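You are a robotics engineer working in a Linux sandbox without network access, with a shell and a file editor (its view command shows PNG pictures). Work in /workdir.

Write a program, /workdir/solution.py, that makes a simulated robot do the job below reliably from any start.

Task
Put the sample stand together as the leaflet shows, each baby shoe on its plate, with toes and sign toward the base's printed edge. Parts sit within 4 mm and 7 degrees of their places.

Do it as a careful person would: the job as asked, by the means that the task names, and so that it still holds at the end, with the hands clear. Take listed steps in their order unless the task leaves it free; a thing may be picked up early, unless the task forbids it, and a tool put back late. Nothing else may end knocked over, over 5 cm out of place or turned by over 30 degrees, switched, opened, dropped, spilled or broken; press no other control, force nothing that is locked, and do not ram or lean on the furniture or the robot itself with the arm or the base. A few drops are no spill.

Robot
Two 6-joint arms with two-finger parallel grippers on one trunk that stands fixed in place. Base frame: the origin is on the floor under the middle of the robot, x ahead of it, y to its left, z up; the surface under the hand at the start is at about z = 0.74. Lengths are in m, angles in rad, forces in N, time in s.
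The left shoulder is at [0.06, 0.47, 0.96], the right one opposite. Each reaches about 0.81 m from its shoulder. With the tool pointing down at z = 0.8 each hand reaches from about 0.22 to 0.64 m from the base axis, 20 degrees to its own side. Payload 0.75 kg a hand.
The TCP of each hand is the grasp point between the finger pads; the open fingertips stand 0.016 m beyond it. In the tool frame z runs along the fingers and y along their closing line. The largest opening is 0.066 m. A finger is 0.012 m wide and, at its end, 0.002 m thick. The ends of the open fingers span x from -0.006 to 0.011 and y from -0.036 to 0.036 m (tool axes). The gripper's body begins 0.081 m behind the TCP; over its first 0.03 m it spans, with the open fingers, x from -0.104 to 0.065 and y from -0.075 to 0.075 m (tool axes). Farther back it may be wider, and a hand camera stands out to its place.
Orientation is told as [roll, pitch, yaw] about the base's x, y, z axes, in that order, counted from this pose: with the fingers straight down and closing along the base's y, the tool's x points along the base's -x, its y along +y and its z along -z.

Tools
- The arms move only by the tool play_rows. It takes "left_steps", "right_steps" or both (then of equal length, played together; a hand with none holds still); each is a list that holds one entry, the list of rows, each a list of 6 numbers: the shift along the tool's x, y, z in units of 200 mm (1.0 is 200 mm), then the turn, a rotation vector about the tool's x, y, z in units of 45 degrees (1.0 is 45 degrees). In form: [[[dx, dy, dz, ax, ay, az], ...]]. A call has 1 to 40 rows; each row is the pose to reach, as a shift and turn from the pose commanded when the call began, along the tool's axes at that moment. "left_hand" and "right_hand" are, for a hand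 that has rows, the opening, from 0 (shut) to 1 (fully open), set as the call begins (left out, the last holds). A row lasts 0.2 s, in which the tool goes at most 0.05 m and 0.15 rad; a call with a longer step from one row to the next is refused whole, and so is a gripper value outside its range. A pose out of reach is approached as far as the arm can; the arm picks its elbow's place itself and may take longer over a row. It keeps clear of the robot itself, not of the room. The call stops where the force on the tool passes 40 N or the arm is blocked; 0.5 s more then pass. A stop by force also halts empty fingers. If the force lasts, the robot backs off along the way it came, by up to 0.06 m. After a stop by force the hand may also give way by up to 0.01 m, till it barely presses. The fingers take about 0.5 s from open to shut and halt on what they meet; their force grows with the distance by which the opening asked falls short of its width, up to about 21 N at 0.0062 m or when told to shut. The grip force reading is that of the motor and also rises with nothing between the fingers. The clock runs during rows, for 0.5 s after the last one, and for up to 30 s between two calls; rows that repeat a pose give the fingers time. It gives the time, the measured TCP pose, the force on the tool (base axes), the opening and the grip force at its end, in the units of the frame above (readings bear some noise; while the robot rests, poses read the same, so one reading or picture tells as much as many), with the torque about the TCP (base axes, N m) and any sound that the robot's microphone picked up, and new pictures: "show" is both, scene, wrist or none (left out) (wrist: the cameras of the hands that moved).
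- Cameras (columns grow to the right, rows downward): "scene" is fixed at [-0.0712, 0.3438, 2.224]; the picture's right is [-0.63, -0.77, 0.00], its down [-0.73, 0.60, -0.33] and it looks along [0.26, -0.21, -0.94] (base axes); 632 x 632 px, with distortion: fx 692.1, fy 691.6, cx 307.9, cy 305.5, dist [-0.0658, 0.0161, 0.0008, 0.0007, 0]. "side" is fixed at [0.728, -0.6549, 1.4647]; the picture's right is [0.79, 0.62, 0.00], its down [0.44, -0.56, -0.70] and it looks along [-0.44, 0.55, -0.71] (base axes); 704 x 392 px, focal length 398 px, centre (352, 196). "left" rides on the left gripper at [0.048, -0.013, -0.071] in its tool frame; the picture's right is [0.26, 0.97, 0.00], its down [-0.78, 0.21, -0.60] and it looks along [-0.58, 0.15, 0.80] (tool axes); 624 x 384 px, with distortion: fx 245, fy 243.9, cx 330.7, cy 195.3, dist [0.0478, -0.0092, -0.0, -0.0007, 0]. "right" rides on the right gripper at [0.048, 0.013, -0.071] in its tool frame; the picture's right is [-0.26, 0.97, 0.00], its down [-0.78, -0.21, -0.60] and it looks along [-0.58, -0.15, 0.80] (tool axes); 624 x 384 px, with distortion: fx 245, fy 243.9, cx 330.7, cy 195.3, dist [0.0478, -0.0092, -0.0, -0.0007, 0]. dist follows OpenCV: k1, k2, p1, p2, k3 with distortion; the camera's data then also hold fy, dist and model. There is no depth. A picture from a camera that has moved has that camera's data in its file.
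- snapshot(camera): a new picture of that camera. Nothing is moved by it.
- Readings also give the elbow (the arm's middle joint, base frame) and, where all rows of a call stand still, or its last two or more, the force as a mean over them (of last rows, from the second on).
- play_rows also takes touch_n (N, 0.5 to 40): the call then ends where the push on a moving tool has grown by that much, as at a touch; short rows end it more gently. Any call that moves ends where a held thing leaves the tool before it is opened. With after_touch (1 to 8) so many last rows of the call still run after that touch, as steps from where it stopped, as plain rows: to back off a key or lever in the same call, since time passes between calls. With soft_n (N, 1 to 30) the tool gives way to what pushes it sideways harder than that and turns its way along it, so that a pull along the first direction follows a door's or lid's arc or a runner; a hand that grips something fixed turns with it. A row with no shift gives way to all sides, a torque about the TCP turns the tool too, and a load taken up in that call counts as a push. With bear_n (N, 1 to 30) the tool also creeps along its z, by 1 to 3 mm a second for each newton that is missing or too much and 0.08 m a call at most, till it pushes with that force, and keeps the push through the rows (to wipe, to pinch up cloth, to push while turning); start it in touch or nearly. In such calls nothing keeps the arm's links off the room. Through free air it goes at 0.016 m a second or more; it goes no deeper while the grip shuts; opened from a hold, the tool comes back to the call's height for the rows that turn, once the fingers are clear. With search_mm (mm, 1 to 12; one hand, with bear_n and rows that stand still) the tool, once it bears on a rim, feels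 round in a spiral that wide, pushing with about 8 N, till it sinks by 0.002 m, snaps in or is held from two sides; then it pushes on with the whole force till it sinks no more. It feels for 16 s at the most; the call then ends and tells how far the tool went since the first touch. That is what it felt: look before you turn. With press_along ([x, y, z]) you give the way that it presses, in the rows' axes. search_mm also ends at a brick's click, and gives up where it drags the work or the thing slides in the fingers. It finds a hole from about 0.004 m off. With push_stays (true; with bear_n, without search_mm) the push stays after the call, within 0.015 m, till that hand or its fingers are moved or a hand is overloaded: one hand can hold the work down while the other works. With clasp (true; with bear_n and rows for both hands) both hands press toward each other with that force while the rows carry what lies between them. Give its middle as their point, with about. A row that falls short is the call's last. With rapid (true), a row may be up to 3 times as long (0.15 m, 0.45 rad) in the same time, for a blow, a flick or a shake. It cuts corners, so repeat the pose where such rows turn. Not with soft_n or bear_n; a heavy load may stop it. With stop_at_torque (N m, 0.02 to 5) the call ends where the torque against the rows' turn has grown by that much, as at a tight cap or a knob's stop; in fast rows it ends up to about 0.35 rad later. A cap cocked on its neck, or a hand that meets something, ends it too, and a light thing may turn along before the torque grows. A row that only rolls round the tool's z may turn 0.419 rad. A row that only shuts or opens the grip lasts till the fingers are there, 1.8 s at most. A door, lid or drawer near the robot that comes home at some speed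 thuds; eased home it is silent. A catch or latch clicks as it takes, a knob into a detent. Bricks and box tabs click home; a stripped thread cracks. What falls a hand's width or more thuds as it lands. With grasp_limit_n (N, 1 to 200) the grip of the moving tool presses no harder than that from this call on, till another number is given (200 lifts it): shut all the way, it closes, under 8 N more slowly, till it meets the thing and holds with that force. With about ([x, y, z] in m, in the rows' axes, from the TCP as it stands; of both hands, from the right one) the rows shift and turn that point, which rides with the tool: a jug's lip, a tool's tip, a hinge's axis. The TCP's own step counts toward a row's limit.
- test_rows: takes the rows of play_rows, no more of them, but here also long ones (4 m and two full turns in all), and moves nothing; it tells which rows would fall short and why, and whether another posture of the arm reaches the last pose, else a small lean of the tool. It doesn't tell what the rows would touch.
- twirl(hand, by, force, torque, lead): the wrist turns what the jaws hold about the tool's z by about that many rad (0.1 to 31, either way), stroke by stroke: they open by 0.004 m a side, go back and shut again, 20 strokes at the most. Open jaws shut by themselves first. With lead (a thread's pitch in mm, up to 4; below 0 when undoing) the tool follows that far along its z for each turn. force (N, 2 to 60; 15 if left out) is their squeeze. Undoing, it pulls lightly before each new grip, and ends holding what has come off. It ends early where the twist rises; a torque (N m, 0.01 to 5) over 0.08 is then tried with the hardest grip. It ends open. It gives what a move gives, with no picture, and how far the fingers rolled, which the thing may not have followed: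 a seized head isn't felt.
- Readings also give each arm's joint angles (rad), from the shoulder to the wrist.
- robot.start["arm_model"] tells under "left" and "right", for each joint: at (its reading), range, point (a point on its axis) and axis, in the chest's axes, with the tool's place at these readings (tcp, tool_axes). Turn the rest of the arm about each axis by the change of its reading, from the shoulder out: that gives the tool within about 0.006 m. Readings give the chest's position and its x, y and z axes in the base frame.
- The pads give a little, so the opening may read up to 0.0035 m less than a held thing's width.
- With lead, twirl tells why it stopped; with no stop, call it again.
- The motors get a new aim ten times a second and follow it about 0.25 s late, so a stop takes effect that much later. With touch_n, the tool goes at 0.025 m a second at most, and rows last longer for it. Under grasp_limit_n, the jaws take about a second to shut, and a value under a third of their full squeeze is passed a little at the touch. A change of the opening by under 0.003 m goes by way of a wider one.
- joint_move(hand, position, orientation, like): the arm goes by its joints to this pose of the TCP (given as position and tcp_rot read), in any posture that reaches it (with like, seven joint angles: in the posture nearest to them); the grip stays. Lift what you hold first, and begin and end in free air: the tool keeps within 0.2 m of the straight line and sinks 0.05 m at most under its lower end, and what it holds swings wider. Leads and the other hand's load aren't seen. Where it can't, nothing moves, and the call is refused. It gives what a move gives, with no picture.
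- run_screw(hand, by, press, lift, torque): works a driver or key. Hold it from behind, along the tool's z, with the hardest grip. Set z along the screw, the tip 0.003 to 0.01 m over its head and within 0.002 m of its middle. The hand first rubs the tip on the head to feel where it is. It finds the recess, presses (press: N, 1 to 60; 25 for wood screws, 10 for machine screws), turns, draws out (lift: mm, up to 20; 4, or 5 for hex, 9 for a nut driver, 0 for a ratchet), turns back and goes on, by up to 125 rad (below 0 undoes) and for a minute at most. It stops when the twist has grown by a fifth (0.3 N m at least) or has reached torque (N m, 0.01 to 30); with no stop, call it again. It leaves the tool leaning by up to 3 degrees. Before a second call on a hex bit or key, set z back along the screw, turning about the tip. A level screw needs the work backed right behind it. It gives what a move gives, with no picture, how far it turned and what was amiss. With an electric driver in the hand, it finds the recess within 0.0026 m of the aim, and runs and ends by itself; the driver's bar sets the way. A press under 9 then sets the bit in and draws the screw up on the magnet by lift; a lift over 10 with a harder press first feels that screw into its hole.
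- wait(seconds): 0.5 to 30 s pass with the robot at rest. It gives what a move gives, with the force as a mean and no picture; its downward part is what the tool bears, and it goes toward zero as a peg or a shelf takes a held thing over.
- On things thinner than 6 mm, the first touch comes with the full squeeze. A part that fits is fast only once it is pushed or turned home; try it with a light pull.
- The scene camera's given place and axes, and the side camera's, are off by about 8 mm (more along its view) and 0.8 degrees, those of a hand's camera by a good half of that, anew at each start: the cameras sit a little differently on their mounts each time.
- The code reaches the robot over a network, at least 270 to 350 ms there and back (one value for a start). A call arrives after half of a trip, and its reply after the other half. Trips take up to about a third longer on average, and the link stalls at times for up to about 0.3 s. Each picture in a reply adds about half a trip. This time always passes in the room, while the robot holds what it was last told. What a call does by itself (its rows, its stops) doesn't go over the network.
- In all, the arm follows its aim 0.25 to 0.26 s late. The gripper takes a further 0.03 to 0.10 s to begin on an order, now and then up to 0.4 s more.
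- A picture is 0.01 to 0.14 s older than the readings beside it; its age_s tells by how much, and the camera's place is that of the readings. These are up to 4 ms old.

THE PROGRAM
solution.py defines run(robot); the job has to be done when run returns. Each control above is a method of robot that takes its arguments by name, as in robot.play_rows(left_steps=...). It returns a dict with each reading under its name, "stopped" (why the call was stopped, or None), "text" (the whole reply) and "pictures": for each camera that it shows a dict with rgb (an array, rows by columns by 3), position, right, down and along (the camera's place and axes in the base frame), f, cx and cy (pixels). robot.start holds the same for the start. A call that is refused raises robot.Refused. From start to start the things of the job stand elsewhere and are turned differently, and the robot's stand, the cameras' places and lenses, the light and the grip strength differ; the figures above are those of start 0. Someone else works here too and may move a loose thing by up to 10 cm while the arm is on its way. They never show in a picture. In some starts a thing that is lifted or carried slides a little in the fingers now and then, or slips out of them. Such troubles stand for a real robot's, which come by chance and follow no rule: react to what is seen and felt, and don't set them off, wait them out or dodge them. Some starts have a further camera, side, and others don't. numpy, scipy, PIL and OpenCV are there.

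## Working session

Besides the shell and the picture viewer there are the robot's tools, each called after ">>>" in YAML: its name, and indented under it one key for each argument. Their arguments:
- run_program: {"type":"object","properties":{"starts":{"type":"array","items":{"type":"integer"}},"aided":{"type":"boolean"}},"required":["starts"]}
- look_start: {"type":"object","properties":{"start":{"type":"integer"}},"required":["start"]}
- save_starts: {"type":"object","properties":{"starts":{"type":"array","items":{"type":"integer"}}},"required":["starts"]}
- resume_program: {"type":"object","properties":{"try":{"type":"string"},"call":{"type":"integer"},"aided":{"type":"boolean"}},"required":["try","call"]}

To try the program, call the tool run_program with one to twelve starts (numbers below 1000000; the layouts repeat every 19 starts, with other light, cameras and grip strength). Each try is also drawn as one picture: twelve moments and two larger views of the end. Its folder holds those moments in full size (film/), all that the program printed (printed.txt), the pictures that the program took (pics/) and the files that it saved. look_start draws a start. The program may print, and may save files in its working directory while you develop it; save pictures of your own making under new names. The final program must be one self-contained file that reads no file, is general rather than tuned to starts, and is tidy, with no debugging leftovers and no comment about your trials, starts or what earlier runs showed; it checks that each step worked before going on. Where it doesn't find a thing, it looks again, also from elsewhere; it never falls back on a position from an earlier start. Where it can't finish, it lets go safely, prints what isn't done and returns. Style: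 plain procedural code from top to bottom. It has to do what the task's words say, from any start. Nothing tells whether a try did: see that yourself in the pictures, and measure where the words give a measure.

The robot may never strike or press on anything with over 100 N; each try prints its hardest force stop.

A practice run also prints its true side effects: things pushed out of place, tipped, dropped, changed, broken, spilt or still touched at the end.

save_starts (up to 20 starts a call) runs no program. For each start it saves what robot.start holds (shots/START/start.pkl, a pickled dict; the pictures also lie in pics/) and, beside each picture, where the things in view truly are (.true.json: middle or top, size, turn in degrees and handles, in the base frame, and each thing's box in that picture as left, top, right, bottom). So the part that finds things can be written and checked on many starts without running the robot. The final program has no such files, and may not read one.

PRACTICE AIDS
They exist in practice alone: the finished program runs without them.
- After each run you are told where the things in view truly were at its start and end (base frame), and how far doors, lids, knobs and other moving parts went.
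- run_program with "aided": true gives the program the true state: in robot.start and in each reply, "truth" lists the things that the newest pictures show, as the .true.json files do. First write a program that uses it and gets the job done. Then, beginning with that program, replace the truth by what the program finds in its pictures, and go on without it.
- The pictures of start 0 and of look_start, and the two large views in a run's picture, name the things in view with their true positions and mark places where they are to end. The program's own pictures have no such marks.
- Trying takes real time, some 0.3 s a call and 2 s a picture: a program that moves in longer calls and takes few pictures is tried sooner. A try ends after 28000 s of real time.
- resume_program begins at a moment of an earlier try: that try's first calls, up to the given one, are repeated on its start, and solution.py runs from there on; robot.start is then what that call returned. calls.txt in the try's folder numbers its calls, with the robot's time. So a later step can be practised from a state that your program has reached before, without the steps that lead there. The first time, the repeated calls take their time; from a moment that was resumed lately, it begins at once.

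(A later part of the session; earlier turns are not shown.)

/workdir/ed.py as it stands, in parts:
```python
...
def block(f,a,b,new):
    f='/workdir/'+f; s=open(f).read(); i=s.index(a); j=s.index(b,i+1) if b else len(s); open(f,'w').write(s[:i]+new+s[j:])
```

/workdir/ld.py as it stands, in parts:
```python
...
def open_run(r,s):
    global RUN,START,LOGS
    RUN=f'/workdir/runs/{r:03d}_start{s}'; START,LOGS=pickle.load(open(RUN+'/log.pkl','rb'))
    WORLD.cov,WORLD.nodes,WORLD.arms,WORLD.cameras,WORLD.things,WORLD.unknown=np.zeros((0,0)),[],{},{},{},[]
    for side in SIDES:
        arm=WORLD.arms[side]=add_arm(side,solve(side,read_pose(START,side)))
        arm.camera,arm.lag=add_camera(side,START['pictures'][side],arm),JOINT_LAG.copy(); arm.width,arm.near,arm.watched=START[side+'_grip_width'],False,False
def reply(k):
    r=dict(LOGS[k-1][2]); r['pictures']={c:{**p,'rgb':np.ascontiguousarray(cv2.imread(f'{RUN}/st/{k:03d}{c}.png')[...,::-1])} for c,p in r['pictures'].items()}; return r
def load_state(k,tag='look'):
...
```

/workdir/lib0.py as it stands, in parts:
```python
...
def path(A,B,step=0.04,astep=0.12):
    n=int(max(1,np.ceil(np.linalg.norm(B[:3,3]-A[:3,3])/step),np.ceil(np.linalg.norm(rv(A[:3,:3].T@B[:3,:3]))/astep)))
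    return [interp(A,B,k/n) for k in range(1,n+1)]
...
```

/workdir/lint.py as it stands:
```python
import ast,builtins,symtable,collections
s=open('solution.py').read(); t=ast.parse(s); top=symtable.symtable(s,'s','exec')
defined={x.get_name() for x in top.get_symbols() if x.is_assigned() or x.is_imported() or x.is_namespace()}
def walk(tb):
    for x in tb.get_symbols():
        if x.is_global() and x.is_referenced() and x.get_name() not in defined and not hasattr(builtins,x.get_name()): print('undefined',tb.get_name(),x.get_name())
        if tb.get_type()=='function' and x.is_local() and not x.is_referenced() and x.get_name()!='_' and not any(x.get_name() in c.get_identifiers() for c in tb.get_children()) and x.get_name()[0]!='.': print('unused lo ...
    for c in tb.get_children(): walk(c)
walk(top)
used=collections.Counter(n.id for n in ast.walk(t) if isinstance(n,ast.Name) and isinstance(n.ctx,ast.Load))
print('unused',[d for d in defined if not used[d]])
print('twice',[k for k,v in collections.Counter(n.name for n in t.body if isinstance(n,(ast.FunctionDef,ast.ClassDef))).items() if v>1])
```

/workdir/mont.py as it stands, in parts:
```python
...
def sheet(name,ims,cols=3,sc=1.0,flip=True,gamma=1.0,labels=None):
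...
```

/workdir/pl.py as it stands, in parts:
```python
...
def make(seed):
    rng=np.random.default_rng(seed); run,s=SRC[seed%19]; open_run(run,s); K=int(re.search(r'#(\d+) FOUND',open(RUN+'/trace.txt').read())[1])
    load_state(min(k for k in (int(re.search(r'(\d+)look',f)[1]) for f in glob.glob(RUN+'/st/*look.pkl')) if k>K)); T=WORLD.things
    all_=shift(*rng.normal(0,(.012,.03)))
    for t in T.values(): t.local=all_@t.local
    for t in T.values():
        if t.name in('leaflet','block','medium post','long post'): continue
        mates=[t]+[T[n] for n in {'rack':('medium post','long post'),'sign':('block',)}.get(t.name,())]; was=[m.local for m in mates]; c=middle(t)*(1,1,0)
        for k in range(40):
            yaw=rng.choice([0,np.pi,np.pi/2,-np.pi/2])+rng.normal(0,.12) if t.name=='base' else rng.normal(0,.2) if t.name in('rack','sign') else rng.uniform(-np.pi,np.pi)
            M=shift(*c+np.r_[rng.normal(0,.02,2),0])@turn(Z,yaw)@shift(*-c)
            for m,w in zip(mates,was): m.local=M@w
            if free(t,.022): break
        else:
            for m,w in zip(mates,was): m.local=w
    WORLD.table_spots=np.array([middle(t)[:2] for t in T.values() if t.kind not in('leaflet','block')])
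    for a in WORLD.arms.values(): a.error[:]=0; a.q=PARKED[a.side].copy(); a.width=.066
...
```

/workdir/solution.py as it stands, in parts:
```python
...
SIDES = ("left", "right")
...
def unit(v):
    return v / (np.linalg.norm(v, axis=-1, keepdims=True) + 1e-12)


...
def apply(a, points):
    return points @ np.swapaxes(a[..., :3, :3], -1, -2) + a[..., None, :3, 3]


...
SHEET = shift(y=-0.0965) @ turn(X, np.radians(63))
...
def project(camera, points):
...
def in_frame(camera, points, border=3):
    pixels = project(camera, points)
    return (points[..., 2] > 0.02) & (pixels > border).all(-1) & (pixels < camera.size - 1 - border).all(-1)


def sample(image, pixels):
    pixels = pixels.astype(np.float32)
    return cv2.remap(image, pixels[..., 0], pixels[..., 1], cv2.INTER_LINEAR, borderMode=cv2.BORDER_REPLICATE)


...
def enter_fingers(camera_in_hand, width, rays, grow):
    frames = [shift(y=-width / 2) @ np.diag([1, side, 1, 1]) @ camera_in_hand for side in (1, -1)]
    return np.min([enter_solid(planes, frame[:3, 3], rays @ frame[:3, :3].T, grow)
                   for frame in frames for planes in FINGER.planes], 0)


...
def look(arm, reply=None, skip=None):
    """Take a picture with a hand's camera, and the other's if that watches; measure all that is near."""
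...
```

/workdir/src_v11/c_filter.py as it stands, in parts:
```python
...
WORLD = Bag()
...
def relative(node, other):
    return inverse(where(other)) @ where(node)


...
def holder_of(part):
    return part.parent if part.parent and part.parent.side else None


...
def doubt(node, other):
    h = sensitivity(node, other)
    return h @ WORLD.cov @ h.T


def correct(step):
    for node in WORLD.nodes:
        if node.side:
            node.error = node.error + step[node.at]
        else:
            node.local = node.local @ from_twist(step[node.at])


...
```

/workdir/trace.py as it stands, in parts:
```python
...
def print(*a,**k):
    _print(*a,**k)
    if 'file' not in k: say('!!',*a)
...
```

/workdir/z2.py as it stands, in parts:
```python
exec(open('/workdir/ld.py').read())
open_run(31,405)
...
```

View /workdir/runs/033_start1010/film.png

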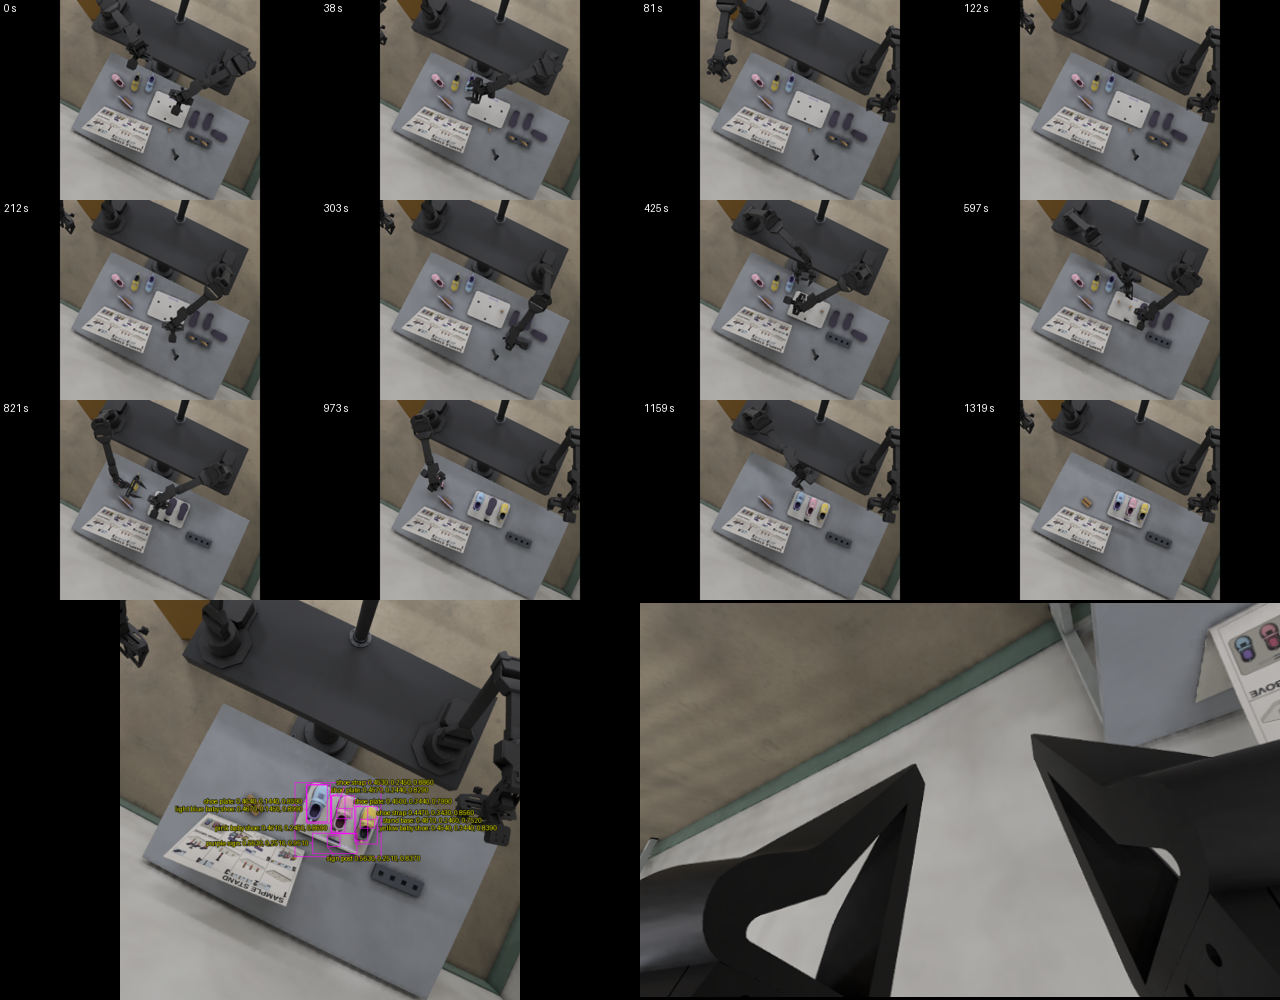

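```bash
cd /workdir && cat > edit4.py <<'EOF'
from ed import *
block('src/c_filter.py','def doubt(node, other):','def correct(step):','')
EOF
python3 edit4.py && python3 build.py && python3 lint.py | grep -v "unused local"; grep -n "#" solution.py | grep -v "# -----" | cut -c1-170; cat > z5.py <<'EOF'
exec(open('/workdir/ld.py').read())
ims={}
for d in sorted(glob.glob('runs/03[12]_*')):
    r,s=map(int,d[5:].split('_start'))
    if s%19 in ims: continue
    open_run(r,s); best=(0,None)
    u,v=np.meshgrid(np.linspace(-.21,.21,420),np.linspace(.297,0,297)); G=np.stack([u,v,0*u],-1).reshape(-1,3)
    fs=sorted(glob.glob(RUN+'/st/*look.pkl'))
    for f in fs[18::3]:
        k=int(os.path.basename(f)[:3])
        if not LOGS[k-1][2]['pictures']: continue
        load_state(k)
        if not WORLD.things['leaflet'].known: continue
        for c in LOGS[k-1][2]['pictures']:
            if c not in SIDES: continue
            cam=WORLD.cameras[c]; P=relative(WORLD.things['leaflet'],cam)@SHEET
            pts=apply(P,np.array([(x,y,0) for x in np.linspace(.1,.2,6) for y in np.linspace(.02,.12,6)]))
            ok=in_frame(cam,pts)&(enter_fingers(cam.local,cam.parent.width,pts,.003)>1); sc=ok.mean()**4*abs(unit(pts.mean(0))@P[:3,2])/np.linalg.norm(pts.mean(0))
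            if sc>best[0] and not any(holder_of(t) and t.kind=='sign' for t in WORLD.things.values()): best=(sc,k,c,project(cam,apply(P,G)).reshape(297,420,2))
    ims[s%19]=sample(reply(best[1])['pictures'][best[2]]['rgb'],best[3])[130:,200:]
sheet('z5',[ims[k] for k in sorted(ims)],5,1.2,flip=False,labels=sorted(ims))
EOF
python3 z5.py
```

```text
unused ['run']
twice []
151:# Ranges of log(red / green), log(blue / green) and log(green), all against white. A line
152:# between two colours is known by the one that comes first here.
174:# A thing's frame has its origin under its middle, z up, toes along +y and print facing -y.
287:# One half of a shoe, in tenths of a mm. Each row is a ring from the heel to the toe, going up from the
288:# sole and down inside: first the rings' x, then their y, then their z.
312:# The back and front edges of the strap (x, y, z), and the side of the loop at the heel (y, z).
360:# The finger on the +y side of the shut hand: its solids, and straight edges with their outward sides.
373:# Every thing and camera is a node with a pose in its parent (None is the room). An arm is a
374:# node too: its joints read off by a steady amount plus a drift that changes with posture.
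500:# The robot's pedestal: with a margin to keep clear of, and as it hides things from the hands' cameras.
641:# A glossy face that is seen at less than this angle mirrors the room, and so doesn't show.
643:# The share of its outline that has to lie on edges of its colour for a thing to count as seen.
697:    # A post is told by its ends, which are only a small part of its outline.
776:        # A last unknown takes up edges that all look a little too far out or in.
787:    # The support counts edges of the right colour; the firmness counts edges of any colour.
874:# The directions, in its own axes, that may point down once a part has fallen.
1088:    # A plate has nearly the same outline whichever way up it lies.
1189:# The joints are soft and stick, so each is aimed past its goal by the lag that it has
1190:# shown in that direction. The shoulder's lag grows with the reach.
1308:# Rows of z, radius, y and the xs of balls that fill one finger of the shut hand (mm).
1316:# Boxes that cover the leaning leaflet and what is behind it.
1595:    # Till things are found, the hands stay above the tallest part and, farther out, the leaflet.
1861:            # The camera has to see a post's foot, so there the hand should lean to the camera's side.
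1869:        # A post that has fallen is taken with the very tips of the fingers.
2068:    # The plates are all alike: whichever is easiest goes on the lowest free post.
2139:    # The fingers bring the part to their middle and, unless the grip is rough, turn it square.
2199:        # Nothing has held the hand up, so the part is higher than it seemed.
```

View /workdir/v/z5.png

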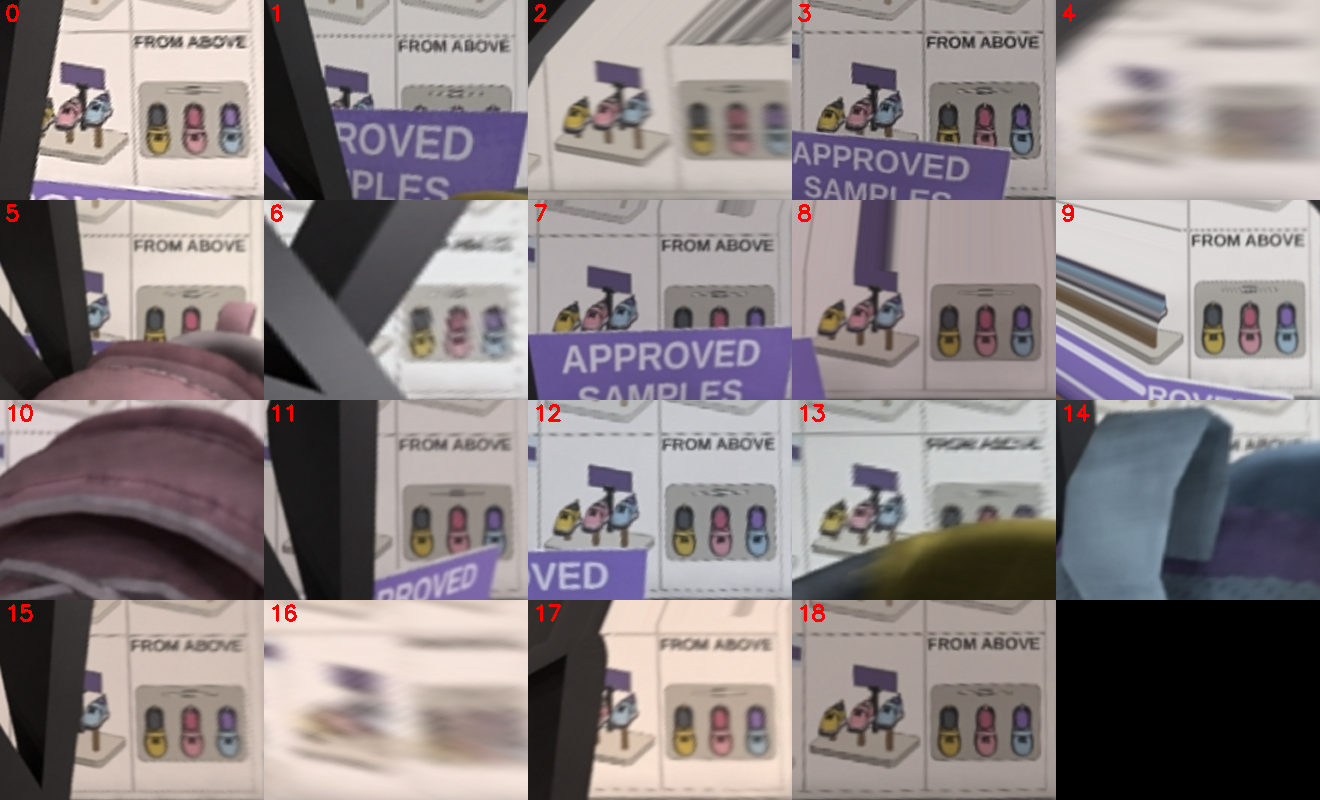

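```bash
cd /workdir && wc solution.py && python3 lint.py; python3 -c "import solution; print('ok')"; grep -n "open(\|import " solution.py | head -20
```

```text
  2562  15935 125553 solution.py
unused local straight twist
unused local box z
unused local slab levels
unused local make_shape sharp
unused local shoe_shape points
unused local shoe_shape x
unused local enter_fingers camera_in_hand
unused local enter_fingers width
unused local enter_fingers rays
unused local enter_fingers grow
unused local arm_balls frames
unused local arm_balls shoulder
unused local arm_balls elbow
unused local arm_balls wrist
unused local arm_balls tcp
unused local first_hit rays
unused local blockers_of left_out
unused local colour_evidence colour
unused local likely_places evidence
unused local likely_places local
unused local locate area
unused local locate evidence
unused local track_afresh sigmas
unused local locate_leaflet like
unused local locate_leaflet points
unused local locate_leaflet weight
unused local lag_scale frames
unused local play last
unused local load_of arm
unused local plan_travel inward
unused local plan_travel mean
unused local choose_viewpoint subjects
unused local novelty sight
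unused local judge balls
unused local table_points step
unused local riders_of thing
unused local slants rolls
unused local grip_spots any_way
unused local grip_spots mild
unused local hand_gaps centres
unused local stand_off shape
unused local stand_off hands
unused local stand_off opening
unused local make_grips costs
unused local make_grips over
unused local some_grips chosen
unused local worst_seat posts
unused local worst_seat places
unused local worst_seat grips
unused ['run']
twice []
ok
8:from itertools import product
10:import cv2
11:import numpy as np
12:from scipy.interpolate import CubicSpline
13:from scipy.optimize import linear_sum_assignment
14:from scipy.sparse.csgraph import dijkstra
15:from scipy.spatial import ConvexHull
16:from scipy.spatial.transform import Rotation
```

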